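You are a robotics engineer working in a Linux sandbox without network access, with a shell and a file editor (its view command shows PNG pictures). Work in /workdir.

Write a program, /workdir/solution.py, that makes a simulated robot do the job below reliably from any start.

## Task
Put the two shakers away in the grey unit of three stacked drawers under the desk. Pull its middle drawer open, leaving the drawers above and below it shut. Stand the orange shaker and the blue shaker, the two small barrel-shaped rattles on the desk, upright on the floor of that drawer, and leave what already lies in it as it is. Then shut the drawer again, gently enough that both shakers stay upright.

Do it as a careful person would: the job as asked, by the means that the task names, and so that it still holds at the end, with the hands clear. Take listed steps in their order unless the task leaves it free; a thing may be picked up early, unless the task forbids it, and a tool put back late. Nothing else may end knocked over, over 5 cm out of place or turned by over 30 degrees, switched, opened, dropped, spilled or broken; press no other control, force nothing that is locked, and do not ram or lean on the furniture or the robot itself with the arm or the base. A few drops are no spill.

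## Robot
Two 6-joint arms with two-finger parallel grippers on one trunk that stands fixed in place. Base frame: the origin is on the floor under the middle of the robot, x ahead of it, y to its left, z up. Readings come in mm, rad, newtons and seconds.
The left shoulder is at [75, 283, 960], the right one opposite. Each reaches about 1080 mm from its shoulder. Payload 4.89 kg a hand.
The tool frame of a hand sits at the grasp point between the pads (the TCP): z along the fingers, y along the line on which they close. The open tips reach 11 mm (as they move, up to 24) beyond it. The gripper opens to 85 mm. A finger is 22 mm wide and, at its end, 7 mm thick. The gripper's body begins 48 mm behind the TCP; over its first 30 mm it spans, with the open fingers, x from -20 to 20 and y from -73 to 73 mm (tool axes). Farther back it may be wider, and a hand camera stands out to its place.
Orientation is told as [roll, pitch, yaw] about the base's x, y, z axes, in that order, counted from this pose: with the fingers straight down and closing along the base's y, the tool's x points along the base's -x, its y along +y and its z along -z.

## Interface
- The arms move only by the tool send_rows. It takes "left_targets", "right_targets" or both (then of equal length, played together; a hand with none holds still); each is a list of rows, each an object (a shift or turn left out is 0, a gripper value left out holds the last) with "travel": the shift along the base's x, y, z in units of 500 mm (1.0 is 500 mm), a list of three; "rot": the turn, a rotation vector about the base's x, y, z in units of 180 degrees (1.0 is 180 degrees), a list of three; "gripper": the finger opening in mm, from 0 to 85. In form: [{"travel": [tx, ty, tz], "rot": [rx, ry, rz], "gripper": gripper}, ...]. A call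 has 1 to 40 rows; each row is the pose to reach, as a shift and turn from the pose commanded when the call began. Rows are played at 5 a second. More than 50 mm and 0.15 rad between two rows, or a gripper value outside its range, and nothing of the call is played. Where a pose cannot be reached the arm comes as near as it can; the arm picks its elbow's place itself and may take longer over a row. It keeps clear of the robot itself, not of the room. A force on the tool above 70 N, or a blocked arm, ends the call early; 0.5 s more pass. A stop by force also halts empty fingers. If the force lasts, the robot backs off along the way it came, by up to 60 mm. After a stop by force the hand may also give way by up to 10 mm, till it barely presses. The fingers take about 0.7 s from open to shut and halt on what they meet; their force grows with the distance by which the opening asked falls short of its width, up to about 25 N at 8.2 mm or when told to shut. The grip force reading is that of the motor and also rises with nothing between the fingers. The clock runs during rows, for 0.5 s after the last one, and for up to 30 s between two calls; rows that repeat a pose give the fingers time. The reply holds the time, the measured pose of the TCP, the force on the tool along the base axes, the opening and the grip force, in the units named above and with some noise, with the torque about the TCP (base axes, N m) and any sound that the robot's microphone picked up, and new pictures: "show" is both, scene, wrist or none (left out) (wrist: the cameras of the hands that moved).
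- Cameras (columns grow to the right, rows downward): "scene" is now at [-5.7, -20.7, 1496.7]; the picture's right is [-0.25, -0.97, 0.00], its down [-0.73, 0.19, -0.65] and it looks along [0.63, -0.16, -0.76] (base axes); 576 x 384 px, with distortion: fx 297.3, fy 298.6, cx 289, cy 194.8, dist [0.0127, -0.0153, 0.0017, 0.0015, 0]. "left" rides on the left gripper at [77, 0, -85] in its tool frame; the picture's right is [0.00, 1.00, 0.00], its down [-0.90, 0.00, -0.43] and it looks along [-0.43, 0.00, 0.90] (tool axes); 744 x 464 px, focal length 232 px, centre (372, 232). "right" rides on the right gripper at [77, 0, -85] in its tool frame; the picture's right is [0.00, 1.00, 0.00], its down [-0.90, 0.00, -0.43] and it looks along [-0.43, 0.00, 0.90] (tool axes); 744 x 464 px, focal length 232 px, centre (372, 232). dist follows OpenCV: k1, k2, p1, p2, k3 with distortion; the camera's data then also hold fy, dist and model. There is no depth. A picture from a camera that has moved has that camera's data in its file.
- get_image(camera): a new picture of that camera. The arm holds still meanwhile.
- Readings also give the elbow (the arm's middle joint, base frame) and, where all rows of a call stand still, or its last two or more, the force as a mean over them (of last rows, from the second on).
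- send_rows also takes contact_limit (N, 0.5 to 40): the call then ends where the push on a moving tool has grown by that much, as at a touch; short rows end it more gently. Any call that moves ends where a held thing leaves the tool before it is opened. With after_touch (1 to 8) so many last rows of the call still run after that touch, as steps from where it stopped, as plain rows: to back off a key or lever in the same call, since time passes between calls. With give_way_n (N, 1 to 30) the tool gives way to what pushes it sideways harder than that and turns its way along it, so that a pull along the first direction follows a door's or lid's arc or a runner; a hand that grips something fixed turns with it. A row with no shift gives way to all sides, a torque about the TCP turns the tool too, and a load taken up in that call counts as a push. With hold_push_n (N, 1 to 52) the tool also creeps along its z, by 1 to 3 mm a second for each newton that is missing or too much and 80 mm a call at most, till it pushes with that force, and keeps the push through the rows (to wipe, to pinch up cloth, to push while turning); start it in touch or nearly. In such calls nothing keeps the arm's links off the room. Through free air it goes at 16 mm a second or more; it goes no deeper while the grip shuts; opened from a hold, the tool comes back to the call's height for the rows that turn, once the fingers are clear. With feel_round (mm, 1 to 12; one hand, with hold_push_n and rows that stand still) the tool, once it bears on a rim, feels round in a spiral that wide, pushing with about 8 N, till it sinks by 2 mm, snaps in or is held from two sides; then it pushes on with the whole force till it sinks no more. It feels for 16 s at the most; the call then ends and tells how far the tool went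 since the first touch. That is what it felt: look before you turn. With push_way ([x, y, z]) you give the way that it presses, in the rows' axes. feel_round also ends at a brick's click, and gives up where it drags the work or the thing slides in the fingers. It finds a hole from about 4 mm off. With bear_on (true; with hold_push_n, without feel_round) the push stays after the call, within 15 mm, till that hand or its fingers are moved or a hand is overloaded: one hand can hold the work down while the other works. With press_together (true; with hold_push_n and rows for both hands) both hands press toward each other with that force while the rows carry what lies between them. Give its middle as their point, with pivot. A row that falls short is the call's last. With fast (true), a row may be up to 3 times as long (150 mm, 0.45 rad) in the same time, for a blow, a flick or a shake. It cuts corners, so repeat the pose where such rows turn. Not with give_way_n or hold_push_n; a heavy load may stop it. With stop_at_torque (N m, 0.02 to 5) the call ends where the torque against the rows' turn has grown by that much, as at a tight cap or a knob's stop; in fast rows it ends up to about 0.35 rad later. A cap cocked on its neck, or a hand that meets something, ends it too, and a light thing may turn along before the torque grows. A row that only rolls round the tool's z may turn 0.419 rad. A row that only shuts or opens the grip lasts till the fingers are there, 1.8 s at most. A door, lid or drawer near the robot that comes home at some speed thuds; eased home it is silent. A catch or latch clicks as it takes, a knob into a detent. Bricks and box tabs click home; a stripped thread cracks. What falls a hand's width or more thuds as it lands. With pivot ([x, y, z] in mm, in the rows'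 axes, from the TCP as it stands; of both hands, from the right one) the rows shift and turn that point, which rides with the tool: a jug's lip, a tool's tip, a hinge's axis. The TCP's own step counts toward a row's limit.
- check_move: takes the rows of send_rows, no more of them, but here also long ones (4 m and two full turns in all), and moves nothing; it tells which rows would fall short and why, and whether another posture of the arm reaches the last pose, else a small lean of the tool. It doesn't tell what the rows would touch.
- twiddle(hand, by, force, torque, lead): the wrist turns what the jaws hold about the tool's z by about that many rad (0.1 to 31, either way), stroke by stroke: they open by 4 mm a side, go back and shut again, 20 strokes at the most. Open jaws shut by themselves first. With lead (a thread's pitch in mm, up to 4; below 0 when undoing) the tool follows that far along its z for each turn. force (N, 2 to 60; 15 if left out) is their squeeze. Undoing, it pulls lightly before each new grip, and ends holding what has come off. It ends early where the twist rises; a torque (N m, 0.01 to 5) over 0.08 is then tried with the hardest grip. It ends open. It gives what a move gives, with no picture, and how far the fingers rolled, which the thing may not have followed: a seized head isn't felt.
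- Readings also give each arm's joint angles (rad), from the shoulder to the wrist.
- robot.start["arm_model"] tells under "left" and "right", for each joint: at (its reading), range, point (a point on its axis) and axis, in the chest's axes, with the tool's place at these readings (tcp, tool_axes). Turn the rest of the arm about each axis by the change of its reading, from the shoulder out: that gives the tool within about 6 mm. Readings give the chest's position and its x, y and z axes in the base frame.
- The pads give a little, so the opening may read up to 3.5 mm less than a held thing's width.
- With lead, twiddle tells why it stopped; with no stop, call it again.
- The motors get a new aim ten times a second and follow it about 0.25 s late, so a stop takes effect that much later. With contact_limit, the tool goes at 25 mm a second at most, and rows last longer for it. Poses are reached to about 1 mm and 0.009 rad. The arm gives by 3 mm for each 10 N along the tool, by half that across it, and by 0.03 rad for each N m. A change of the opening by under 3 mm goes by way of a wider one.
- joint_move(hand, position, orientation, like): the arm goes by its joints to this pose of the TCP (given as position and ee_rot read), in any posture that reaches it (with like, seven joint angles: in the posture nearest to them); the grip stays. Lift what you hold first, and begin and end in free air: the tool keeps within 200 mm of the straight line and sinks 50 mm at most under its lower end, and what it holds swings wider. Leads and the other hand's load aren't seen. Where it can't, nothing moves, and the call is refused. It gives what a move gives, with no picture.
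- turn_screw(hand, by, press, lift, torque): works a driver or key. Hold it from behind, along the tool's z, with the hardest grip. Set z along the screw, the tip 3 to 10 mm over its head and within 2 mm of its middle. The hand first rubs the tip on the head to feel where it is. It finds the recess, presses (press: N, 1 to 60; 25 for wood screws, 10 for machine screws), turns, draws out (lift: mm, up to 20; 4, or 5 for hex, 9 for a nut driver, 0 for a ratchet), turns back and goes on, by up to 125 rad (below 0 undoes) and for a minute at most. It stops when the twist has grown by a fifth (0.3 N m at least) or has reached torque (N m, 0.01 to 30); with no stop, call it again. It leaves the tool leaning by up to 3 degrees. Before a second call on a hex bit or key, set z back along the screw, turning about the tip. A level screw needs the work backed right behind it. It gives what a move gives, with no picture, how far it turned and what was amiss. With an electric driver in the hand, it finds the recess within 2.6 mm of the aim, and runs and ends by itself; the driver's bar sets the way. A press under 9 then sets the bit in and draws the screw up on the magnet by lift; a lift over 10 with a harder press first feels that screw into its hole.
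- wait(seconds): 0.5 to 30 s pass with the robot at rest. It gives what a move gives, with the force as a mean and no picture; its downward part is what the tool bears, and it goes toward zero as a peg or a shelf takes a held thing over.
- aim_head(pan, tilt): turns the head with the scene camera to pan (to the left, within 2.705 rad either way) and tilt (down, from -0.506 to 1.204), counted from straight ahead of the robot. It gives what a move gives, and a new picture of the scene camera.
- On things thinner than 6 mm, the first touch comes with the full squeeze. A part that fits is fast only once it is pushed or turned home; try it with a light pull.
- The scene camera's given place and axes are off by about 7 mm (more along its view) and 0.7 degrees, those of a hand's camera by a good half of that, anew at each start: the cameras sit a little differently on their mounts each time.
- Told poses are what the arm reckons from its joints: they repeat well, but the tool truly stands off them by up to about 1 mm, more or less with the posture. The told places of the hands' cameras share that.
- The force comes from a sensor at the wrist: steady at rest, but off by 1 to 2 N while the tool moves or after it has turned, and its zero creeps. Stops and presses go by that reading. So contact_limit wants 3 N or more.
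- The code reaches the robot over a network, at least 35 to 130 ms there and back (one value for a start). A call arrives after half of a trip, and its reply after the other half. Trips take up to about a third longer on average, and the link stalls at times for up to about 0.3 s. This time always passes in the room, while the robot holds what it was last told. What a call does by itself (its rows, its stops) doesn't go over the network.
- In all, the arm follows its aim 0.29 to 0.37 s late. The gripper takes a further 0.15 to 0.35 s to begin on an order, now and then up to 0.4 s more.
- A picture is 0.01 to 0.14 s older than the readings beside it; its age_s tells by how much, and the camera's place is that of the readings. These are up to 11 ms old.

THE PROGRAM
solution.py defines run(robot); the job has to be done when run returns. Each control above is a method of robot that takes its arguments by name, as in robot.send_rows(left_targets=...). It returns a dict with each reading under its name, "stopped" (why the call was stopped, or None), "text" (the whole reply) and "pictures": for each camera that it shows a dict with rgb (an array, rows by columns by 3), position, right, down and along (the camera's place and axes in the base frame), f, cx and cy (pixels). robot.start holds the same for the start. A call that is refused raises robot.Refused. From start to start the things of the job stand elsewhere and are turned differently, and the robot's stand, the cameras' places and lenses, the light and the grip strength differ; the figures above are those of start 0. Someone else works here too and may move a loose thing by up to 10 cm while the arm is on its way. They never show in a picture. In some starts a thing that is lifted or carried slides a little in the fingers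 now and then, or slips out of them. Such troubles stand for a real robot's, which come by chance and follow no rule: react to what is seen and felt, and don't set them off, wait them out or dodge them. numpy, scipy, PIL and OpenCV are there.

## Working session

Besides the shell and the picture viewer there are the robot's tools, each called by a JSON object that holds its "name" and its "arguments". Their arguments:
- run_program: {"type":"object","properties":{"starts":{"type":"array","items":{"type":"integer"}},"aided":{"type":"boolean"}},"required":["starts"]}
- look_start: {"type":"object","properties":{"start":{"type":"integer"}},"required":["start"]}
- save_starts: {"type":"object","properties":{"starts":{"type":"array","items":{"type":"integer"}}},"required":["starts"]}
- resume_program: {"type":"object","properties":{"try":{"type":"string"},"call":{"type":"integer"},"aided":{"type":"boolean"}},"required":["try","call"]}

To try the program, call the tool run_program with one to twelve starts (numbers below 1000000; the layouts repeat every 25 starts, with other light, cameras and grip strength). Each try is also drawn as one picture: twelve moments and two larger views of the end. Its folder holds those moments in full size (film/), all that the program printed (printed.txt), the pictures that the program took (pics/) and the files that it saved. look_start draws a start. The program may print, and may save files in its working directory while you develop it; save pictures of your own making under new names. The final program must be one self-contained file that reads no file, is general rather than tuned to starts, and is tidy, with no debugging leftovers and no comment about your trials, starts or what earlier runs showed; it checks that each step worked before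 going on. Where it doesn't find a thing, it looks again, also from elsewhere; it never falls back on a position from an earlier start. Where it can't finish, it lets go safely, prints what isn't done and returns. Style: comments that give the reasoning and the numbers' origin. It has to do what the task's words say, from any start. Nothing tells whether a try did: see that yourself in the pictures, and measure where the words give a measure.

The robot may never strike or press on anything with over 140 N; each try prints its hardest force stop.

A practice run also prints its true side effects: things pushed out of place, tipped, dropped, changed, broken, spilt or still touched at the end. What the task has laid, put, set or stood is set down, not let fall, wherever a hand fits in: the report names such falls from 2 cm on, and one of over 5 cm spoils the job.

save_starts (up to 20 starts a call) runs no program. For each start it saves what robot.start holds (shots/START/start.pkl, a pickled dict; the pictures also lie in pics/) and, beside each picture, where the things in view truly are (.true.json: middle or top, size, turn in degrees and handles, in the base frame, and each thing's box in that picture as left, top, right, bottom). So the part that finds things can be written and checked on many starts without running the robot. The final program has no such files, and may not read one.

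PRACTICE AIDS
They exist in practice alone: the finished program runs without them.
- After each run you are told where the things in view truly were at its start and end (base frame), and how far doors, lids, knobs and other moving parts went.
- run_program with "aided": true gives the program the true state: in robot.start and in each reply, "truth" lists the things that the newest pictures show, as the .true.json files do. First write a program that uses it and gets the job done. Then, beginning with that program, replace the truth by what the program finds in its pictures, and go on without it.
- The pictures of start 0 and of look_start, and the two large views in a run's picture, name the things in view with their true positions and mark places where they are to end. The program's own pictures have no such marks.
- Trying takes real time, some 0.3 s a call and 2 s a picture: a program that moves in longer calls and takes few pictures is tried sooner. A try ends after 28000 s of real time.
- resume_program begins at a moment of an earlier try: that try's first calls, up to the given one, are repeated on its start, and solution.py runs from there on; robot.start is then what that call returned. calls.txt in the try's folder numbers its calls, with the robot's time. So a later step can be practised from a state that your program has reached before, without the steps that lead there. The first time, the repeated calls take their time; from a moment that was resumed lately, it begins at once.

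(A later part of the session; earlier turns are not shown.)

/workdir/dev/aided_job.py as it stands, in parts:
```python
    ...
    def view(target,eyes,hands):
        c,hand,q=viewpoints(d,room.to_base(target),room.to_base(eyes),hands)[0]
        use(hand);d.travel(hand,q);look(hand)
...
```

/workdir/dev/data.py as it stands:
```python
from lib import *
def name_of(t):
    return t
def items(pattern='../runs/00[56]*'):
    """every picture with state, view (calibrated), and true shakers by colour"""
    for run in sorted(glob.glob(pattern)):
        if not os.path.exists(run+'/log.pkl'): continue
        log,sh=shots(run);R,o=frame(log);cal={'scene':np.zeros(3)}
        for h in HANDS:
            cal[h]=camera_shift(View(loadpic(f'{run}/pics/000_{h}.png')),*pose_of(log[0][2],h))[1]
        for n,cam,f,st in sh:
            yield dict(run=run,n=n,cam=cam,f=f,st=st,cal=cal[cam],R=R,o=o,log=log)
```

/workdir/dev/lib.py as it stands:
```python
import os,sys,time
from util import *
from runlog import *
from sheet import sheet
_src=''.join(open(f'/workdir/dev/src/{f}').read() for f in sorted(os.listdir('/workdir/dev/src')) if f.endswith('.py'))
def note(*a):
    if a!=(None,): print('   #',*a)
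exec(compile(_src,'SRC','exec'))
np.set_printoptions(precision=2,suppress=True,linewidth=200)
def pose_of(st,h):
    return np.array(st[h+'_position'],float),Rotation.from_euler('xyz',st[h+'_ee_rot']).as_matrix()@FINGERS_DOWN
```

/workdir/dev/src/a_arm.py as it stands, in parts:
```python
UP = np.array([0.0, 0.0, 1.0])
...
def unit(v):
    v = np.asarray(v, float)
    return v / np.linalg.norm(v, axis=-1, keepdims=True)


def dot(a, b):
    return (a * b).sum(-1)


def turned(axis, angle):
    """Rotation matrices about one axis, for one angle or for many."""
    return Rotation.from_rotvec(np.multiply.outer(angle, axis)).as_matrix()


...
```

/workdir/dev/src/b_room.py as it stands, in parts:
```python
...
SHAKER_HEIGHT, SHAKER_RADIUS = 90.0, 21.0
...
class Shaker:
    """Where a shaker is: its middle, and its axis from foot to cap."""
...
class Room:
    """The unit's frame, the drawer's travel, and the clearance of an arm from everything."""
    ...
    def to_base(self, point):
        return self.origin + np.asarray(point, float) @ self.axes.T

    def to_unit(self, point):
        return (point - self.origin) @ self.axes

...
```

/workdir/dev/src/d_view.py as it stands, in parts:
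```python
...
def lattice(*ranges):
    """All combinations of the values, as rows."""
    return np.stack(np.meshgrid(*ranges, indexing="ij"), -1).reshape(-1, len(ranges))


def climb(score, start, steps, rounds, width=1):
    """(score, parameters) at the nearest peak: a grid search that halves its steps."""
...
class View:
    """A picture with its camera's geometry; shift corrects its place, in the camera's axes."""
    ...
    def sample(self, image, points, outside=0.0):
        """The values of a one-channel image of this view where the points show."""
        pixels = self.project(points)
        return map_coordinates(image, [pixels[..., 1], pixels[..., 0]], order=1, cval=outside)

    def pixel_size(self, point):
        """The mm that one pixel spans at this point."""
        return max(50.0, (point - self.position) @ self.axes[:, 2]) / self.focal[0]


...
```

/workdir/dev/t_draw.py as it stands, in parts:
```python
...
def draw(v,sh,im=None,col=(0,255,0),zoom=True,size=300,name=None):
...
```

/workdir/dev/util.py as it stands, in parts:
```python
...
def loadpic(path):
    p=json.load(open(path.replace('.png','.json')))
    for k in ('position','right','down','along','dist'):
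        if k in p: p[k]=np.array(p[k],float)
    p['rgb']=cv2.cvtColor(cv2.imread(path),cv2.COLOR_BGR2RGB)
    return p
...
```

View /workdir/view/a.png

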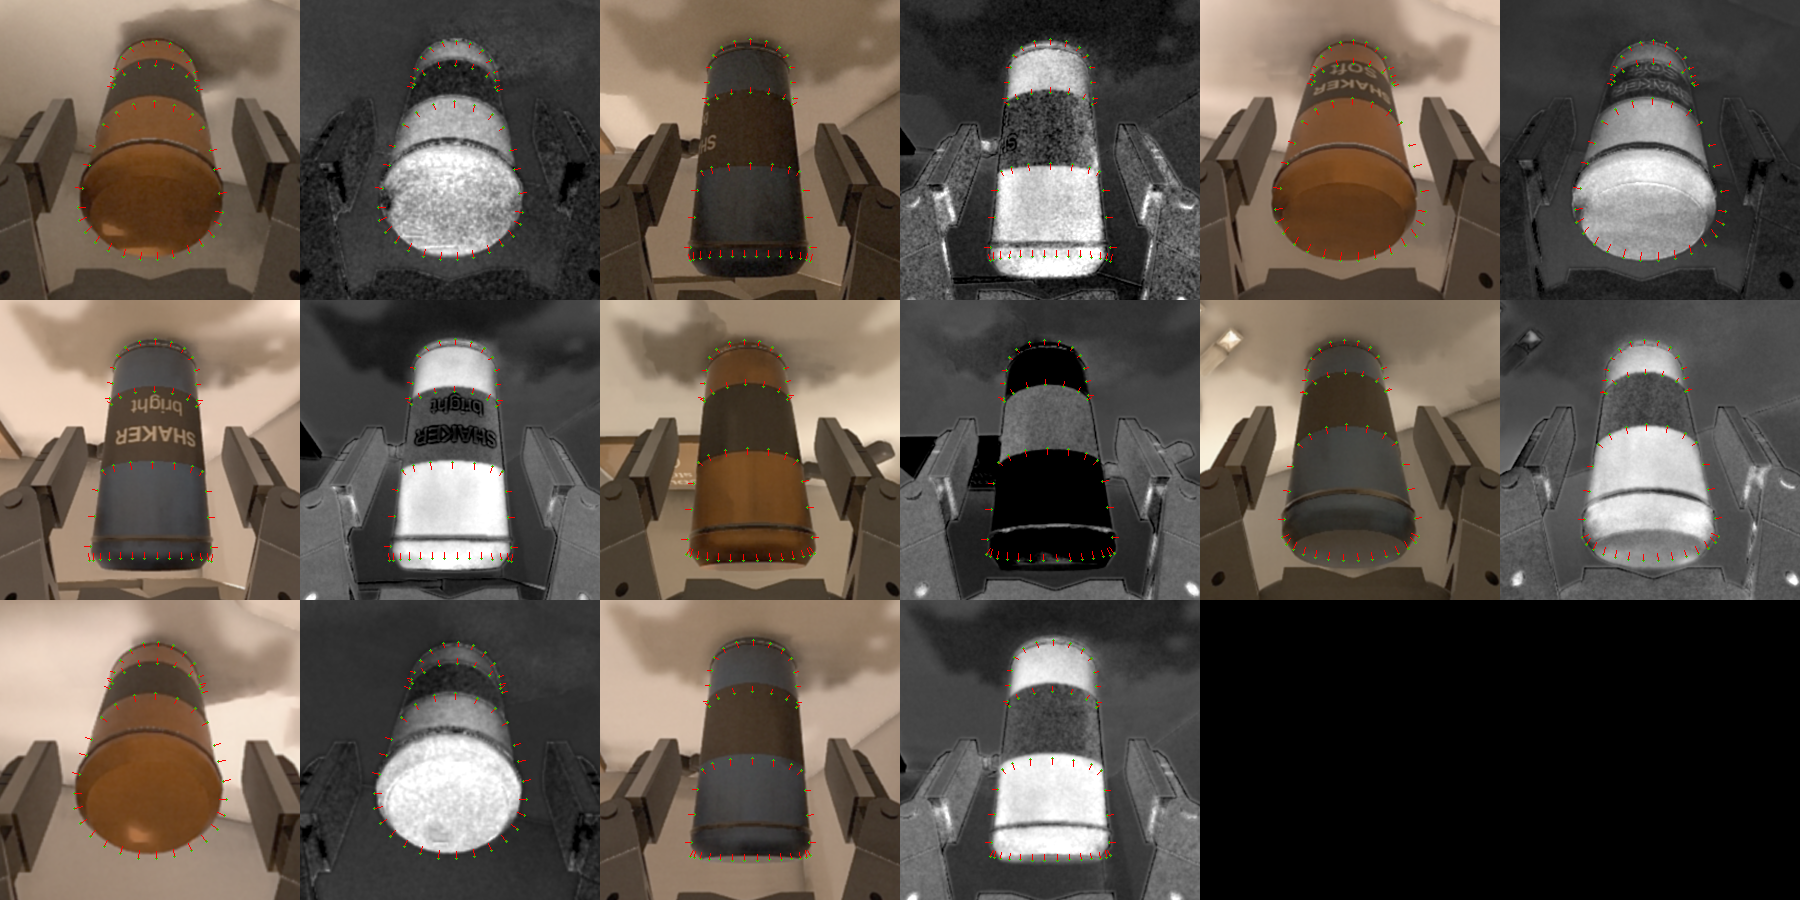

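```bash
cd /workdir/dev && cat > src/e_shaker.py <<'EOF'

# ---------------------------------------------------------------- seeing the shakers

BAND, BEVEL = 15.0, 5.0     # half the height of the dark band; the radius of the rounded ends


def tint(view, name):
    """How much more orange, or more blue, each pixel is than grey is in the room's warm light.

    Grey things lie near 0 (they get warmer with shade), a shaker at 0.3 to 0.8. Orange is
    told by green against blue, because the reddish floor has little of that."""
    red, green, blue = np.moveaxis(view.log, -1, 0)
    if name == "orange":
        return green - blue + 0.08 * view.light - 0.6
    return blue - red - 0.15 * view.light + 1.16


def outlines(eye, centres, axes):
    """Points on the borders of shakers' coloured parts as seen from eye, with outward normals."""
    towards = eye - centres
    axes = axes * np.where(dot(towards, axes) < 0, -1, 1)[:, None]       # towards the eye's end
    aside = towards - axes * dot(towards, axes)[:, None] + 1e-6
    limb = np.arccos(np.minimum(SHAKER_RADIUS / np.linalg.norm(aside, axis=1, keepdims=True), 0.98))
    # Both flanks, both borders of the band, the far end's near arc and the near end's far arc.
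    counts, end = [12, 7, 7, 7, 14], SHAKER_HEIGHT / 2 - BEVEL
    angle = np.hstack([limb * np.repeat([-1, 1], 6), limb * np.tile(np.linspace(-0.8, 0.8, 7), 3),
                       limb + (2 * np.pi - 2 * limb) * np.linspace(0.04, 0.96, 14)])[..., None]
    height = np.r_[np.tile([-33, -26, -19, 19, 26, 33], 2), np.repeat([BAND, -BAND, -end, end], counts[1:])]
    bevel, sign = np.repeat([[0, 0, 0, BEVEL, BEVEL], [1, -1, 1, -1, -1]], counts, 1)[..., None]
    axes, front = axes[:, None], unit(aside)[:, None]
    radial = np.cos(angle) * front + np.sin(angle) * np.cross(axes, front)
    points = centres[:, None] + height[:, None] * axes + (SHAKER_RADIUS - bevel) * radial
    normals = unit(np.cross(np.cross(axes, radial), eye - points)) * sign
    normals[:, :12] = radial[:, :12]
    return points + bevel * normals, normals


def fit_shaker(view, name, pose_of, starts, steps):
    """(score, Shaker) that best fits the picture; the score is 1 where all of the outline shows.

    pose_of turns rows of parameters into (middles, axes); starts are rows worth trying."""
    shade = tint(view, name)
    centres, axes = pose_of(starts)
    pixel = view.pixel_size(centres.mean(0))

    def score(rows, reach):
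        points, normals = outlines(view.position, *pose_of(rows))
        inner = view.sample(shade, points - reach * normals)
        step = np.clip(inner - view.sample(shade, points + reach * normals, 9.0), -0.1, 0.4) / 0.4
        return (step * np.clip(inner / 0.2, 0, 1)).mean(1)

    hint = np.max([view.sample(shade, centres + h * axes) for h in (-38, 38)], 0)
    starts = starts[hint >= min(0.15, hint.max())]
    scores = np.concatenate([score(rows, 6.0) for rows in np.array_split(starts, 1 + len(starts) // 2000)])
    found = []
    for _ in range(3):
        rows = starts[np.argmax(scores)]
        scores[(np.abs(starts - rows) < 3 * np.array(steps)).all(1)] = -1
        # A wide reach across the outline draws the fit in; a narrow one makes it exact.
        for reach, scale in ((max(3.0, 1.2 * pixel), 0.5), (max(1.0, 1.2 * pixel), 0.15)):
            rows = climb(lambda rows: score(rows, reach), rows, scale * np.array(steps), 2)[1]
        found.append((score(rows[None], max(2.0, 1.5 * pixel))[0], Shaker(*(a[0] for a in pose_of(rows[None])))))
    return max(found, key=lambda fit: fit[0])


def find_standing(view, name, room, low, high, level):
    """The best fit of a shaker that stands at this level, between two corners (u, v)."""
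    def pose_of(rows):
        centres = room.to_base(np.c_[rows, np.full(len(rows), level + SHAKER_HEIGHT / 2)])
        return centres, UP + 0 * centres
    return fit_shaker(view, name, pose_of, lattice(*map(np.arange, low, high, [6.0, 6.0])), [6.0, 6.0])


def find_lying(view, name, room, low, high, level):
    """The best fit of a shaker that lies on its side at this level, between two corners (u, v)."""
    def pose_of(rows):
        centres = room.to_base(np.c_[rows[:, :2], np.full(len(rows), level + SHAKER_RADIUS)])
        return centres, turned(UP, rows[:, 2])[..., 0]
    starts = lattice(*map(np.arange, low, high, [8.0, 8.0]), np.arange(0, np.pi, np.pi / 12))
    return fit_shaker(view, name, pose_of, starts, [8.0, 8.0, 0.25])


def find_held(view, name, position, axes, expected):
    """The best fit of a shaker between the pads, where it can only slide or swivel."""
    def pose_of(rows):
        slid = turned(axes[:, 1], rows[:, 2]) @ expected.axis
        return expected.centre + rows[:, :1] * slid + rows[:, 1:2] * np.cross(axes[:, 1], slid), slid
    starts = lattice(np.arange(-60, 16, 5.0), np.arange(-15, 16, 5.0), np.radians(np.arange(-90, 90, 7.5)))
    return fit_shaker(view, name, pose_of, starts, [5.0, 5.0, 0.13])
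EOF
cat > t_shk.py <<'EOF'
from data import *
from t_draw import draw
import collections
S=collections.defaultdict(list);bad=[]
for it in items():
    st=it['st'];R,o=it['R'],it['o'];room=Room(o[0],o[1],np.arctan2(R[1,0],R[0,0]))
    T=[t for t in st['truth'] if t['name']=='shaker']
    if it['cam']=='scene':
        v=View(loadpic(it['f']))
        for name in('orange','blue'):
            t0=time.time();c,s=find_standing(v,name,room,(-40,-400),(380,450),750)
            e=min([s.centre-t['centre'] for t in T],key=np.linalg.norm)
            S['scene '+('ok' if np.linalg.norm(e)<60 else 'none')+name].append([c,*e,0,time.time()-t0])
        continue
    pos,A=pose_of(st,it['cam'])
    for t in T:
        c=np.array(t['centre']);l=(c-pos)@A
        if abs(l[1])<5 and -15<l[2]<200 and abs(l[0])<120:
            v=View(loadpic(it['f']),it['cal']);t0=time.time();held=st[it['cam']+'_width']<50
            if held: fits=[find_held(v,name,pos,A,Shaker(pos-10*UP)) for name in('orange','blue')]
            else:
                u=room.to_unit(c);fits=[find_standing(v,name,room,u[:2]-117,u[:2]+120,750 if c[2]>600 else 312) for name in('orange','blue')]
            k=int(np.linalg.norm(fits[1][1].centre-c)-20*fits[1][0]<np.linalg.norm(fits[0][1].centre-c)-20*fits[0][0]);sc,s=fits[k]
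            e=(s.centre-c)@A;key=('held' if held else 'hover' if l[2]>50 else 'near')+(' desk' if c[2]>600 else ' drawer')+' '+['orange','blue'][k]
            S[key].append([sc,*e,np.degrees(s.lean)-t['tilt'],(time.time()-t0)/2])
            if np.linalg.norm(e)>4 or sc<0.45 or abs(S[key][-1][4])>4:
                print(it['f'],key,np.array(S[key][-1]),'pitch',np.degrees(np.arcsin(A[2,0])).round(),'tilt',t['tilt']);bad.append(draw(v,s))
for k in sorted(S):
    x=np.array(S[k]);print(k.ljust(20),len(x),'score',x[:,0].min().round(2),x[:,0].mean().round(2),x[:,0].max().round(2),'mean',x[:,1:5].mean(0),'max',abs(x[:,1:5]).max(0),'t',x[:,5].max().round(2))
ims=bad[:30];ims+=[ims[0]*0]*(-len(ims)%6)
cv2.imwrite('../view/a.png',np.vstack([np.hstack(ims[i:i+6]) for i in range(0,len(ims),6)]))
EOF
python3 t_shk.py
```

```text
../runs/005_start2/pics/029_right.png hover desk orange [ 0.34 12.92  0.16 -2.7   0.    0.02] pitch -12.0 tilt 0
../runs/005_start2/pics/031_right.png hover desk orange [ 0.32 10.41 -0.45 -2.25  0.    0.02] pitch -12.0 tilt 0
../runs/005_start2/pics/033_right.png near desk orange [ 0.33  6.45  0.45 -1.39  0.    0.02] pitch -12.0 tilt 0
../runs/005_start2/pics/036_right.png held desk blue [ 0.3   3.11 -0.21  2.54 79.37  0.03] pitch -12.0 tilt 0
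../runs/005_start2/pics/038_right.png held desk blue [ 0.29 -1.02 -0.14 16.09 79.42  0.03] pitch -12.0 tilt 0
../runs/005_start2/pics/041_right.png held desk blue [  0.28   8.32   0.12 -14.19   3.69   0.03] pitch -12.0 tilt 0
../runs/005_start2/pics/043_right.png held drawer blue [ 0.33 10.59 -0.02 -8.69 40.16  0.04] pitch -12.0 tilt 0
../runs/005_start2/pics/046_right.png held drawer blue [  0.51  15.97  -0.07 -16.54  40.9    0.04] pitch -12.0 tilt 0
../runs/005_start2/pics/048_right.png near drawer blue [ 0.16  2.65 -3.6  -0.56  0.    0.02] pitch -12.0 tilt 0
../runs/005_start2/pics/052_right.png hover drawer orange [  0.22 -14.96   0.43   3.2    0.     0.01] pitch -12.0 tilt 0
../runs/005_start2/pics/058_left.png hover desk blue [ 0.43  9.45 -1.37  0.03  0.    0.01] pitch 0.0 tilt 0
../runs/005_start2/pics/060_left.png hover desk blue [ 0.34 10.34 -2.27 -0.03  0.    0.01] pitch -0.0 tilt 0
../runs/005_start2/pics/062_left.png near desk blue [  0.25 -15.3    0.2    0.01   0.     0.01] pitch -0.0 tilt 0
../runs/005_start2/pics/065_left.png held desk blue [ 0.49  8.67 -0.11 25.03 27.71  0.03] pitch -0.0 tilt 0
../runs/005_start2/pics/067_left.png held desk blue [ 0.48 16.4   0.28  6.35 25.48  0.04] pitch -0.0 tilt 0
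../runs/005_start2/pics/070_left.png held desk orange [  0.2    3.    -0.48 -10.31  29.17   0.03] pitch 0.0 tilt 0
../runs/005_start2/pics/072_left.png held drawer blue [ 0.38  6.47  0.47 23.72 26.04  0.03] pitch 0.0 tilt 0
../runs/005_start2/pics/075_left.png held drawer blue [ 0.38  6.47 -0.11 24.03 26.04  0.03] pitch -0.0 tilt 0
../runs/005_start2/pics/077_left.png near drawer blue [  0.25 -15.31  -2.04   0.01   0.     0.01] pitch -0.0 tilt 0
../runs/005_start2/pics/080_left.png hover drawer blue [  0.32 -12.7   -1.33   0.08   0.     0.01] pitch -0.0 tilt 0
../runs/005_start4/pics/028_left.png hover desk orange [ 0.4   7.5   0.45 -0.04  0.    0.02] pitch -0.0 tilt 0
../runs/005_start4/pics/031_left.png hover desk orange [ 0.36  5.55 -0.3  -0.    0.    0.02] pitch 0.0 tilt 0
../runs/005_start4/pics/033_left.png near desk orange [  0.25 -16.65   0.45  -0.     0.     0.02] pitch 0.0 tilt 0
../runs/005_start4/pics/035_left.png held desk orange [ 0.51 10.19  0.42 18.15 25.67  0.04] pitch -0.0 tilt 0
../runs/005_start4/pics/038_left.png held desk orange [ 0.52 12.1   0.21 13.81 26.04  0.04] pitch 0.0 tilt 0
../runs/005_start4/pics/040_left.png held desk blue [ 0.15 10.15  0.97  0.15 63.89  0.03] pitch 0.0 tilt 1
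../runs/005_start4/pics/043_left.png held drawer orange [  0.42   1.5   -0.28 -20.36  31.91   0.04] pitch 0.0 tilt 0
../runs/005_start4/pics/045_left.png held drawer orange [  0.42   1.34   0.55 -20.94  32.29   0.04] pitch -0.0 tilt 0
../runs/005_start4/pics/047_left.png near drawer blue [  0.34 -19.95   0.83   0.14   0.     0.02] pitch -0.0 tilt 0
../runs/005_start4/pics/051_left.png hover drawer orange [  0.38 -10.83  -0.75   0.08   0.     0.02] pitch -0.0 tilt 0
../runs/005_start4/pics/056_right.png hover desk blue [ 0.28 13.5  -1.41 -2.85  0.    0.01] pitch -12.0 tilt 0
../runs/005_start4/pics/059_right.png hover desk blue [  0.31 -72.89  19.16  15.35   0.     0.01] pitch -12.0 tilt 0
../runs/005_start4/pics/061_right.png near desk blue [  0.39 -30.21   3.33   6.46   0.     0.01] pitch -12.0 tilt 0
../runs/005_start4/pics/063_right.png held desk blue [ 0.56 11.82  0.2  26.13 30.74  0.03] pitch -12.0 tilt 0
../runs/005_start4/pics/066_right.png held desk orange [ 0.2  -6.13  0.35 -7.5  10.45  0.04] pitch -12.0 tilt 0
../runs/005_start4/pics/068_right.png held desk orange [  0.28 -10.22  -0.19  32.26  38.8    0.04] pitch -12.0 tilt 0
../runs/005_start4/pics/071_right.png held drawer orange [  0.01 -18.02  -0.24  -6.72   5.69   0.03] pitch -12.0 tilt 0
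../runs/005_start4/pics/073_right.png held drawer blue [ 0.35  9.82 -0.36 24.83 34.84  0.03] pitch -12.0 tilt 0
../runs/005_start4/pics/075_right.png near drawer blue [  0.15 -71.14  10.43  14.93   0.     0.01] pitch -12.0 tilt 0
../runs/005_start4/pics/079_right.png hover drawer blue [  0.25 -16.75  -0.02   3.46   0.     0.01] pitch -12.0 tilt 0
../runs/005_start9/pics/028_left.png hover desk orange [ 0.29 -2.55  0.01 -0.01  0.    0.01] pitch 0.0 tilt 0
../runs/005_start9/pics/030_left.png hover desk orange [ 0.34 -5.4  -0.02  0.02  0.    0.01] pitch -0.0 tilt 0
../runs/005_start9/pics/033_left.png near desk orange [  0.32 -13.8   -0.55  -0.03   0.     0.01] pitch 0.0 tilt 0
../runs/005_start9/pics/035_left.png held desk blue [ 0.25 -0.35 -0.14 -3.01 82.55  0.04] pitch 0.0 tilt 0
../runs/005_start9/pics/037_left.png held desk blue [  0.1    8.73  -0.17 -19.91  77.29   0.03] pitch 0.0 tilt 0
../runs/006_start0/pics/028_right.png hover desk orange [ 0.44  8.4  -0.87 -0.02  0.    0.01] pitch -0.0 tilt 0
../runs/006_start0/pics/030_right.png near desk orange [  0.29 -16.35   0.24   0.03   0.     0.01] pitch -0.0 tilt 0
../runs/006_start0/pics/033_right.png held desk blue [ 0.27 -2.98 -0.07  4.24 80.05  0.04] pitch 0.0 tilt 0
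../runs/006_start0/pics/035_right.png held desk orange [ 0.53 11.7  -0.22 13.54 26.6   0.03] pitch -0.0 tilt 0
../runs/006_start0/pics/038_right.png held drawer orange [  0.4    1.68   0.35 -20.05  31.54   0.04] pitch 0.0 tilt 0
../runs/006_start0/pics/041_right.png near drawer orange [  0.23 -14.34   0.18   0.03   0.     0.01] pitch -0.0 tilt 0
../runs/006_start0/pics/045_right.png hover drawer orange [ 0.36 -9.78 -0.61  0.03  0.    0.01] pitch -0.0 tilt 0
../runs/006_start0/pics/051_left.png hover desk blue [  0.26 -30.37  -0.74  19.04   0.     0.02] pitch -32.0 tilt 0
../runs/006_start0/pics/053_left.png near desk blue [  0.3  -22.82   3.82  14.21   0.     0.01] pitch -32.0 tilt 0
../runs/006_start0/pics/055_left.png held desk blue [  0.67  -6.3   -0.57 -18.13  34.66   0.03] pitch -32.0 tilt 0
../runs/006_start0/pics/058_left.png held desk orange [ 0.21 19.05 -0.67 -3.44 77.61  0.03] pitch -32.0 tilt 0
../runs/006_start0/pics/060_left.png held drawer blue [ 0.45 20.55 -1.19 14.4  47.56  0.03] pitch -32.0 tilt 0
../runs/006_start0/pics/064_left.png near drawer blue [  0.16  26.22   6.54 -16.26   0.     0.01] pitch -32.0 tilt 0
../runs/006_start0/pics/068_left.png hover drawer blue [  0.26 -11.69  -2.54   7.25   0.     0.01] pitch -32.0 tilt 0
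../runs/006_start11/pics/028_left.png hover desk orange [ 0.28 12.18  1.4  -7.67  0.    0.02] pitch -32.0 tilt 0
../runs/006_start11/pics/030_left.png near desk blue [  0.17 -40.29  51.56  25.31   0.     0.02] pitch -32.0 tilt 0
../runs/006_start11/pics/033_left.png held desk orange [  0.55 -15.87  -0.26   1.54  52.5    0.03] pitch -32.0 tilt 0
../runs/006_start11/pics/035_left.png held desk orange [  0.58 -12.04  -0.53  -2.57  53.24   0.03] pitch -32.0 tilt 0
../runs/006_start11/pics/038_left.png held drawer blue [  0.26   5.14   0.36 -15.75  20.74   0.03] pitch -32.0 tilt 0
../runs/006_start11/pics/041_left.png near drawer orange [  0.45 -87.94 -14.28  55.13   0.     0.01] pitch -32.0 tilt 0
../runs/006_start11/pics/045_left.png hover drawer orange [  0.23 -10.71   0.81   6.71   0.     0.01] pitch -32.0 tilt 0
../runs/006_start11/pics/051_left.png hover desk blue [ 0.34  6.9   0.15 -0.01  0.    0.02] pitch -0.0 tilt 0
../runs/006_start11/pics/053_left.png near desk blue [  0.22 -63.17 -14.31   0.03   0.     0.01] pitch 0.0 tilt 0
../runs/006_start11/pics/056_left.png held desk blue [ 0.52  6.29 -0.03 25.6  26.78  0.03] pitch -0.0 tilt 0
../runs/006_start11/pics/058_left.png held desk blue [ 0.46 19.44  0.07 -4.14 27.21  0.03] pitch 0.0 tilt 0
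../runs/006_start11/pics/061_left.png held drawer orange [ 0.   16.43  0.65 -9.8  14.44  0.03] pitch -0.0 tilt 0
../runs/006_start11/pics/064_left.png near drawer blue [  0.18 -55.1    1.16  -0.28   0.     0.01] pitch 0.0 tilt 0
../runs/006_start11/pics/068_left.png hover drawer blue [  0.32 -12.78   0.79  -0.06   0.     0.01] pitch 0.0 tilt 0
../runs/006_start14/pics/027_left.png hover desk orange [ 0.33  7.35 -0.89  0.02  0.    0.01] pitch 0.0 tilt 0
../runs/006_start14/pics/030_left.png near desk orange [  0.32 -16.35   0.27  -0.03   0.     0.01] pitch 0.0 tilt 0
../runs/006_start14/pics/032_left.png held desk orange [ 0.58 -3.66  0.33 45.57 26.41  0.04] pitch 0.0 tilt 0
../runs/006_start14/pics/035_left.png held desk orange [  0.29 -41.36   0.36  -9.21  76.35   0.03] pitch -0.0 tilt 0
../runs/006_start14/pics/038_left.png held drawer orange [  0.37 -13.33  -0.9   -1.4   38.67   0.03] pitch 0.0 tilt 0
../runs/006_start14/pics/041_left.png near drawer orange [  0.25 -15.97  -0.15  -0.05   0.     0.01] pitch 0.0 tilt 0
../runs/006_start14/pics/045_left.png hover drawer orange [  0.37 -12.68  -1.31  -0.06   0.     0.01] pitch 0.0 tilt 0
../runs/006_start14/pics/051_right.png hover desk blue [  0.26 -16.59   2.89   3.46   0.     0.01] pitch -12.0 tilt 0
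../runs/006_start14/pics/053_right.png near desk blue [  0.27 -30.38   5.05   6.56   0.     0.02] pitch -12.0 tilt 0
../runs/006_start14/pics/055_right.png held desk blue [ 0.52 10.56  0.14 26.62 31.49  0.03] pitch -12.0 tilt 0
../runs/006_start14/pics/058_right.png held desk orange [  0.39  13.38  -0.34 -18.37  36.5    0.04] pitch -12.0 tilt 1
../runs/006_start14/pics/061_right.png held drawer blue [ 0.48  7.34  0.07 28.98 32.61  0.03] pitch -12.0 tilt 0
../runs/006_start14/pics/064_right.png near drawer blue [   0.22 -101.49   19.95   21.68    0.      0.01] pitch -12.0 tilt 0
../runs/006_start14/pics/068_right.png hover drawer blue [  0.25 -17.29  -0.04   3.7    0.     0.01] pitch -12.0 tilt 0
../runs/006_start18/pics/028_left.png hover desk orange [ 0.47  7.5  -1.08  0.02  0.    0.01] pitch 0.0 tilt 0
../runs/006_start18/pics/030_left.png near desk orange [  0.28 -18.3   -0.25   0.04   0.     0.01] pitch -0.0 tilt 0
../runs/006_start18/pics/033_left.png held desk orange [ 0.51 15.39 -0.57  8.56 28.7   0.03] pitch -0.0 tilt 0
../runs/006_start18/pics/035_left.png held desk orange [ 0.48  1.17  0.11 36.18 23.18  0.03] pitch 0.0 tilt 1
../runs/006_start18/pics/038_left.png held drawer blue [  0.1    3.28  -0.18 -17.15   0.8    0.04] pitch -0.0 tilt 0
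../runs/006_start18/pics/041_left.png near drawer orange [  0.24 -19.43   1.68   0.11   0.     0.01] pitch -0.0 tilt 0
../runs/006_start18/pics/045_left.png hover drawer orange [  0.37 -13.29  -1.46   0.06   0.     0.01] pitch -0.0 tilt 0
../runs/006_start18/pics/051_right.png hover desk blue [ 0.27 -6.17  2.1   2.73  0.    0.01] pitch -24.0 tilt 0
../runs/006_start18/pics/053_right.png near desk blue [  0.36 -60.63  10.9   26.84   0.     0.01] pitch -24.0 tilt 0
../runs/006_start18/pics/056_right.png held desk blue [  0.48  -5.68   0.42 -16.01  45.37   0.03] pitch -24.0 tilt 0
../runs/006_start18/pics/058_right.png held desk blue [ 0.51  5.86  0.48 47.44  4.42  0.03] pitch -24.0 tilt 0
../runs/006_start18/pics/061_right.png held drawer blue [ 0.51  3.91  0.22 49.98  1.41  0.03] pitch -24.0 tilt 0
../runs/006_start18/pics/064_right.png near drawer blue [  0.28  22.87  -4.73 -10.05   0.     0.02] pitch -24.0 tilt 0
../runs/006_start18/pics/068_right.png hover drawer blue [  0.26 -10.03  -0.08   4.41   0.     0.01] pitch -24.0 tilt 0
../runs/006_start19/pics/027_left.png hover desk orange [ 0.34  7.5   0.45 -0.04  0.    0.01] pitch -0.0 tilt 0
../runs/006_start19/pics/030_left.png near desk orange [  0.31 -15.9    0.76  -0.03   0.     0.01] pitch 0.0 tilt 0
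../runs/006_start19/pics/032_left.png held desk blue [ 0.18 -2.1   0.28  1.46 80.05  0.04] pitch 0.0 tilt 0
../runs/006_start19/pics/035_left.png held desk orange [ 0.62  4.01  0.77 12.09  9.48  0.03] pitch 0.0 tilt 1
../runs/006_start19/pics/038_left.png held drawer blue [  0.13  16.07   0.14 -34.54  22.24   0.03] pitch -0.0 tilt 1
../runs/006_start19/pics/041_left.png near drawer orange [  0.23 -41.95  -3.24   0.05   0.     0.01] pitch -0.0 tilt 0
../runs/006_start19/pics/045_left.png hover drawer orange [  0.38 -11.96  -0.5    0.01   0.     0.01] pitch -0.0 tilt 0
../runs/006_start19/pics/051_left.png hover desk blue [ 0.22  7.45 -0.69  8.28  0.    0.01] pitch 48.0 tilt 0
../runs/006_start19/pics/053_left.png near desk blue [ 0.33 -3.84 -1.68 -4.25  0.    0.01] pitch 48.0 tilt 0
../runs/006_start19/pics/056_left.png held desk blue [ 0.51 -9.92 -0.46  2.99  7.13  0.04] pitch 48.0 tilt 0
../runs/006_start19/pics/058_left.png held desk blue [ 0.46 19.15 -0.57 -5.6  23.57  0.03] pitch 48.0 tilt 0
../runs/006_start19/pics/061_left.png held drawer blue [ 0.44 19.2  -0.97 -9.13 16.68  0.04] pitch 48.0 tilt 0
../runs/006_start19/pics/064_left.png near drawer blue [ 0.37 -3.02  3.77 -3.26  0.    0.01] pitch 48.0 tilt 0
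../runs/006_start20/pics/027_left.png hover desk orange [0.35 6.99 0.97 0.02 0.   0.01] pitch 0.0 tilt 0
../runs/006_start20/pics/030_left.png near desk orange [  0.31 -17.59  -0.73   0.05   0.     0.01] pitch -0.0 tilt 0
../runs/006_start20/pics/032_left.png held desk blue [ 0.14  0.96 -0.46 -6.77 83.85  0.03] pitch -0.0 tilt 0
../runs/006_start20/pics/035_left.png held desk orange [ 0.52 11.67 -0.22 10.28 28.51  0.03] pitch 0.0 tilt 0
../runs/006_start20/pics/038_left.png held drawer orange [  0.39  -3.16  -0.69 -17.06  36.18   0.03] pitch -1.0 tilt 1
../runs/006_start20/pics/041_left.png near drawer orange [  0.26 -19.26   1.27   0.06   0.     0.01] pitch -0.0 tilt 0
../runs/006_start20/pics/045_left.png hover drawer orange [  0.37 -13.6    2.15  -0.03   0.     0.01] pitch 0.0 tilt 0
../runs/006_start20/pics/050_left.png hover desk blue [ 0.24 -5.84  1.52 -0.    0.    0.01] pitch 0.0 tilt 0
../runs/006_start20/pics/053_left.png near desk blue [  0.27 -17.25   0.05  -0.03   0.     0.01] pitch 0.0 tilt 0
../runs/006_start20/pics/055_left.png held desk orange [  0.04 -20.45  -0.38  -8.05  14.15   0.03] pitch 0.0 tilt 0
../runs/006_start20/pics/058_left.png held desk blue [ 0.44 12.54 -0.63  5.85 24.36  0.03] pitch 0.0 tilt 0
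../runs/006_start20/pics/061_left.png held drawer blue [ 0.44 13.67 -0.44  0.53 25.16  0.03] pitch -1.0 tilt 0
../runs/006_start20/pics/064_left.png near drawer blue [  0.19 -20.73   5.29  -0.04   0.     0.01] pitch 0.0 tilt 0
../runs/006_start20/pics/068_left.png hover drawer blue [  0.38 -13.66   1.88  -0.02   0.     0.01] pitch 0.0 tilt 0
../runs/006_start23/pics/027_left.png hover desk orange [ 0.35  6.9  -0.01 -0.03  0.    0.01] pitch -0.0 tilt 0
../runs/006_start23/pics/030_left.png near desk orange [  0.36 -17.85   0.62  -0.     0.     0.01] pitch 0.0 tilt 0
../runs/006_start23/pics/032_left.png held desk orange [ 0.53 -1.88 -0.17 41.58 24.18  0.03] pitch 0.0 tilt 0
../runs/006_start23/pics/035_left.png held desk orange [  0.56  19.12  -0.17 -12.23  22.87   0.03] pitch 0.0 tilt 0
../runs/006_start23/pics/038_left.png held drawer blue [  0.17   6.24  -0.22 -16.32  11.43   0.03] pitch -0.0 tilt 0
../runs/006_start23/pics/041_left.png near drawer orange [  0.24 -17.29   0.91  -0.04   0.     0.01] pitch 0.0 tilt 0
../runs/006_start23/pics/045_left.png hover drawer orange [  0.32 -12.66   0.43  -0.03   0.     0.01] pitch 0.0 tilt 0
../runs/006_start23/pics/051_right.png hover desk blue [ 0.22  6.43 -4.83  5.38  0.    0.01] pitch 40.0 tilt 0
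../runs/006_start23/pics/053_right.png near desk blue [0.14 1.96 0.45 1.64 0.   0.01] pitch 40.0 tilt 0
../runs/006_start23/pics/055_right.png held desk blue [  0.42  17.8    0.53 -13.23  12.16   0.03] pitch 40.0 tilt 0
../runs/006_start23/pics/058_right.png held desk blue [  0.41   5.75   0.47 -12.36  11.65   0.04] pitch 40.0 tilt 0
../runs/006_start23/pics/060_right.png held drawer blue [  0.44  17.17   0.5  -11.47  13.88   0.03] pitch 40.0 tilt 0
../runs/006_start23/pics/064_right.png near drawer blue [  0.21 -35.64  -4.8  -29.96   0.     0.01] pitch 40.0 tilt 0
../runs/006_start23/pics/068_right.png hover drawer blue [0.36 0.59 2.65 0.46 0.   0.01] pitch 40.0 tilt 0
../runs/006_start3/pics/028_left.png hover desk orange [ 0.43  8.4  -0.45 -0.02  0.    0.01] pitch -0.0 tilt 0
../runs/006_start3/pics/030_left.png near desk orange [  0.28 -17.25  -2.41  -0.05   0.     0.01] pitch 0.0 tilt 0
../runs/006_start3/pics/032_left.png held desk blue [ 0.24 -3.02  0.05  7.73 79.12  0.04] pitch -0.0 tilt 0
../runs/006_start3/pics/035_left.png held desk blue [ 0.09 29.79  0.01 13.62 59.56  0.03] pitch 0.0 tilt 1
../runs/006_start3/pics/038_left.png held drawer blue [  0.13  -6.62  -0.89 -12.62  17.78   0.03] pitch 0.0 tilt 1
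../runs/006_start3/pics/041_left.png near drawer orange [  0.25 -17.24  -2.85  -0.07   0.     0.01] pitch 0.0 tilt 0
../runs/006_start3/pics/045_left.png hover drawer orange [  0.36 -12.18  -3.22  -0.04   0.     0.01] pitch 0.0 tilt 0
../runs/006_start3/pics/051_left.png hover desk orange [  0.16 -20.2   -4.79  12.68   0.     0.01] pitch -32.0 tilt 0
../runs/006_start3/pics/053_left.png near desk orange [  0.08 -84.36 -20.41  53.01   0.     0.02] pitch -32.0 tilt 0
../runs/006_start3/pics/055_left.png held desk blue [  0.5  -11.58  -0.14  -3.37  54.18   0.03] pitch -32.0 tilt 0
../runs/006_start3/pics/058_left.png held desk blue [  0.47 -12.11   0.85  -3.74  53.17   0.03] pitch -32.0 tilt 1
../runs/006_start3/pics/060_left.png held drawer blue [ 0.46 12.79  0.63 31.69  6.38  0.03] pitch -32.0 tilt 0
../runs/006_start3/pics/064_left.png near drawer orange [  0.04 -29.43  -0.97  18.37   0.     0.01] pitch -32.0 tilt 0
../runs/006_start3/pics/067_left.png hover drawer blue [ 0.27 -8.75  0.35  5.51  0.    0.01] pitch -32.0 tilt 0
../runs/006_start5/pics/028_right.png hover desk orange [ 0.39 10.26  0.02 -4.61  0.    0.01] pitch -24.0 tilt 0
../runs/006_start5/pics/030_right.png near desk orange [ 0.48  3.83  0.91 -1.72  0.    0.01] pitch -24.0 tilt 0
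../runs/006_start5/pics/033_right.png held desk orange [  0.54 -15.47   0.87   1.66  59.95   0.03] pitch -24.0 tilt 0
../runs/006_start5/pics/035_right.png held desk orange [  0.55 -14.63  -0.03   1.55  61.07   0.03] pitch -24.0 tilt 0
../runs/006_start5/pics/038_right.png held drawer orange [  0.54 -16.36   0.33   4.    61.5    0.03] pitch -24.0 tilt 1
../runs/006_start5/pics/041_right.png near drawer orange [   0.2  -100.54   -3.86   44.87    0.      0.01] pitch -24.0 tilt 0
../runs/006_start5/pics/045_right.png hover drawer orange [  0.2  -70.76 -41.22  31.4    0.     0.01] pitch -24.0 tilt 0
../runs/006_start5/pics/050_right.png hover desk blue [  0.26 -15.41   2.11   3.24   0.     0.01] pitch -12.0 tilt 0
../runs/006_start5/pics/053_right.png near desk orange [  0.11 -12.8  -25.17   2.79   0.     0.01] pitch -12.0 tilt 0
../runs/006_start5/pics/055_right.png held desk orange [  0.04  -5.06   0.9  -12.71  22.92   0.03] pitch -12.0 tilt 0
../runs/006_start5/pics/058_right.png held desk orange [ 0.32  6.78  0.08 -4.11 37.3   0.03] pitch -12.0 tilt 1
../runs/006_start5/pics/061_right.png held drawer orange [  0.04  -8.38  -0.93 -23.56  74.25   0.03] pitch -12.0 tilt 0
../runs/006_start5/pics/064_right.png near drawer blue [  0.21 -34.54   2.99   7.61   0.     0.01] pitch -12.0 tilt 0
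../runs/006_start5/pics/068_right.png hover drawer blue [  0.2  -15.51  -0.16   3.39   0.     0.01] pitch -12.0 tilt 0
../runs/006_start9/pics/027_left.png hover desk orange [ 0.27 -1.65 -0.   -0.01  0.    0.01] pitch 0.0 tilt 0
../runs/006_start9/pics/030_left.png near desk orange [  0.29 -13.8   -1.07   0.04   0.     0.01] pitch -0.0 tilt 0
../runs/006_start9/pics/032_left.png held desk blue [  0.27 -12.1   -0.07  32.73  81.91   0.04] pitch -0.0 tilt 0
../runs/006_start9/pics/035_left.png held desk blue [  0.24   0.28  -1.97 -17.24  84.65   0.03] pitch -0.0 tilt 0
../runs/006_start9/pics/038_left.png held drawer blue [  0.17 -10.4   -0.94 -30.25  28.46   0.03] pitch -0.0 tilt 0
../runs/006_start9/pics/041_left.png near drawer orange [  0.27 -32.88  -0.71   0.14   0.     0.01] pitch -0.0 tilt 0
../runs/006_start9/pics/045_left.png hover drawer orange [  0.48 -10.81  -1.96   0.06   0.     0.01] pitch -0.0 tilt 0
../runs/006_start9/pics/051_left.png hover desk orange [  0.19 -16.4   -2.06  10.17   0.     0.01] pitch -32.0 tilt 0
../runs/006_start9/pics/053_left.png near desk blue [ 0.29 11.23 -5.12 -7.02  0.    0.01] pitch -32.0 tilt 0
../runs/006_start9/pics/055_left.png held desk blue [  0.54  -7.1   -2.32 -12.2   39.68   0.03] pitch -32.0 tilt 0
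../runs/006_start9/pics/058_left.png held desk orange [  0.14   5.86  -1.08 -10.83  11.55   0.03] pitch -32.0 tilt 0
../runs/006_start9/pics/060_left.png held drawer blue [  0.48  -5.07   0.77 -17.74  42.22   0.03] pitch -32.0 tilt 1
../runs/006_start9/pics/064_left.png near drawer blue [ 0.26 11.48 -2.21 -7.13  0.    0.02] pitch -32.0 tilt 0
../runs/006_start9/pics/068_left.png hover drawer blue [ 0.22 -9.3  -0.96  5.74  0.    0.01] pitch -32.0 tilt 0
held desk blue       30 score 0.09 0.37 0.67 mean [ 4.05 -0.11  3.16 47.17] max [29.79  2.32 47.44 84.65] t 0.04
held desk orange     24 score 0.04 0.4 0.62 mean [-0.56 -0.04  5.73 34.3 ] max [41.36  1.08 45.57 77.61] t 0.04
held drawer blue     19 score 0.1 0.35 0.51 mean [ 8.03 -0.12  0.42 23.96] max [20.55  1.19 49.98 47.56] t 0.04
held drawer orange   9 score 0.0 0.29 0.54 mean [ -4.26  -0.13 -12.88  36.27] max [18.02  0.93 23.56 74.25] t 0.04
hover desk blue      12 score 0.22 0.29 0.43 mean [-7.77  1.38  4.55  0.  ] max [72.89 19.16 19.04  0.  ] t 0.02
hover desk orange    18 score 0.16 0.34 0.47 mean [ 3.65 -0.41  0.31  0.  ] max [20.2   4.79 12.68  0.  ] t 0.02
hover drawer blue    11 score 0.2 0.28 0.38 mean [-11.63   0.05   3.08   0.  ] max [17.29  2.65  7.25  0.  ] t 0.01
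hover drawer orange  12 score 0.2 0.34 0.48 mean [-17.02  -3.93   3.45   0.  ] max [70.76 41.22 31.4   0.  ] t 0.02
near desk blue       11 score 0.14 0.27 0.39 mean [-24.61   4.93   6.34   0.  ] max [63.17 51.56 26.84  0.  ] t 0.02
near desk orange     14 score 0.08 0.29 0.48 mean [-17.91  -3.35   3.76   0.  ] max [84.36 25.17 53.01  0.  ] t 0.02
near drawer blue     13 score 0.15 0.23 0.37 mean [-22.59   2.58  -1.78   0.  ] max [101.49  19.95  29.96   0.  ] t 0.02
near drawer orange   11 score 0.04 0.24 0.45 mean [-36.03  -2.    10.78   0.  ] max [100.54  14.28  55.13   0.  ] t 0.01
scene noneblue       20 score 0.35 0.5 0.56 mean [-11.66 279.43   0.     0.  ] max [248.16 574.9    0.     0.  ] t 0.12
scene noneorange     14 score 0.21 0.3 0.36 mean [139.2   82.72   0.     0.  ] max [351.91 397.93   0.     0.  ] t 0.04
scene okblue         6 score 0.35 0.37 0.39 mean [17.84 17.36  0.    0.  ] max [56.5  54.34  0.    0.  ] t 0.08
scene okorange       12 score 0.36 0.4 0.47 mean [12.51  6.71  0.    0.  ] max [50.9  24.48  0.    0.  ] t 0.04
```

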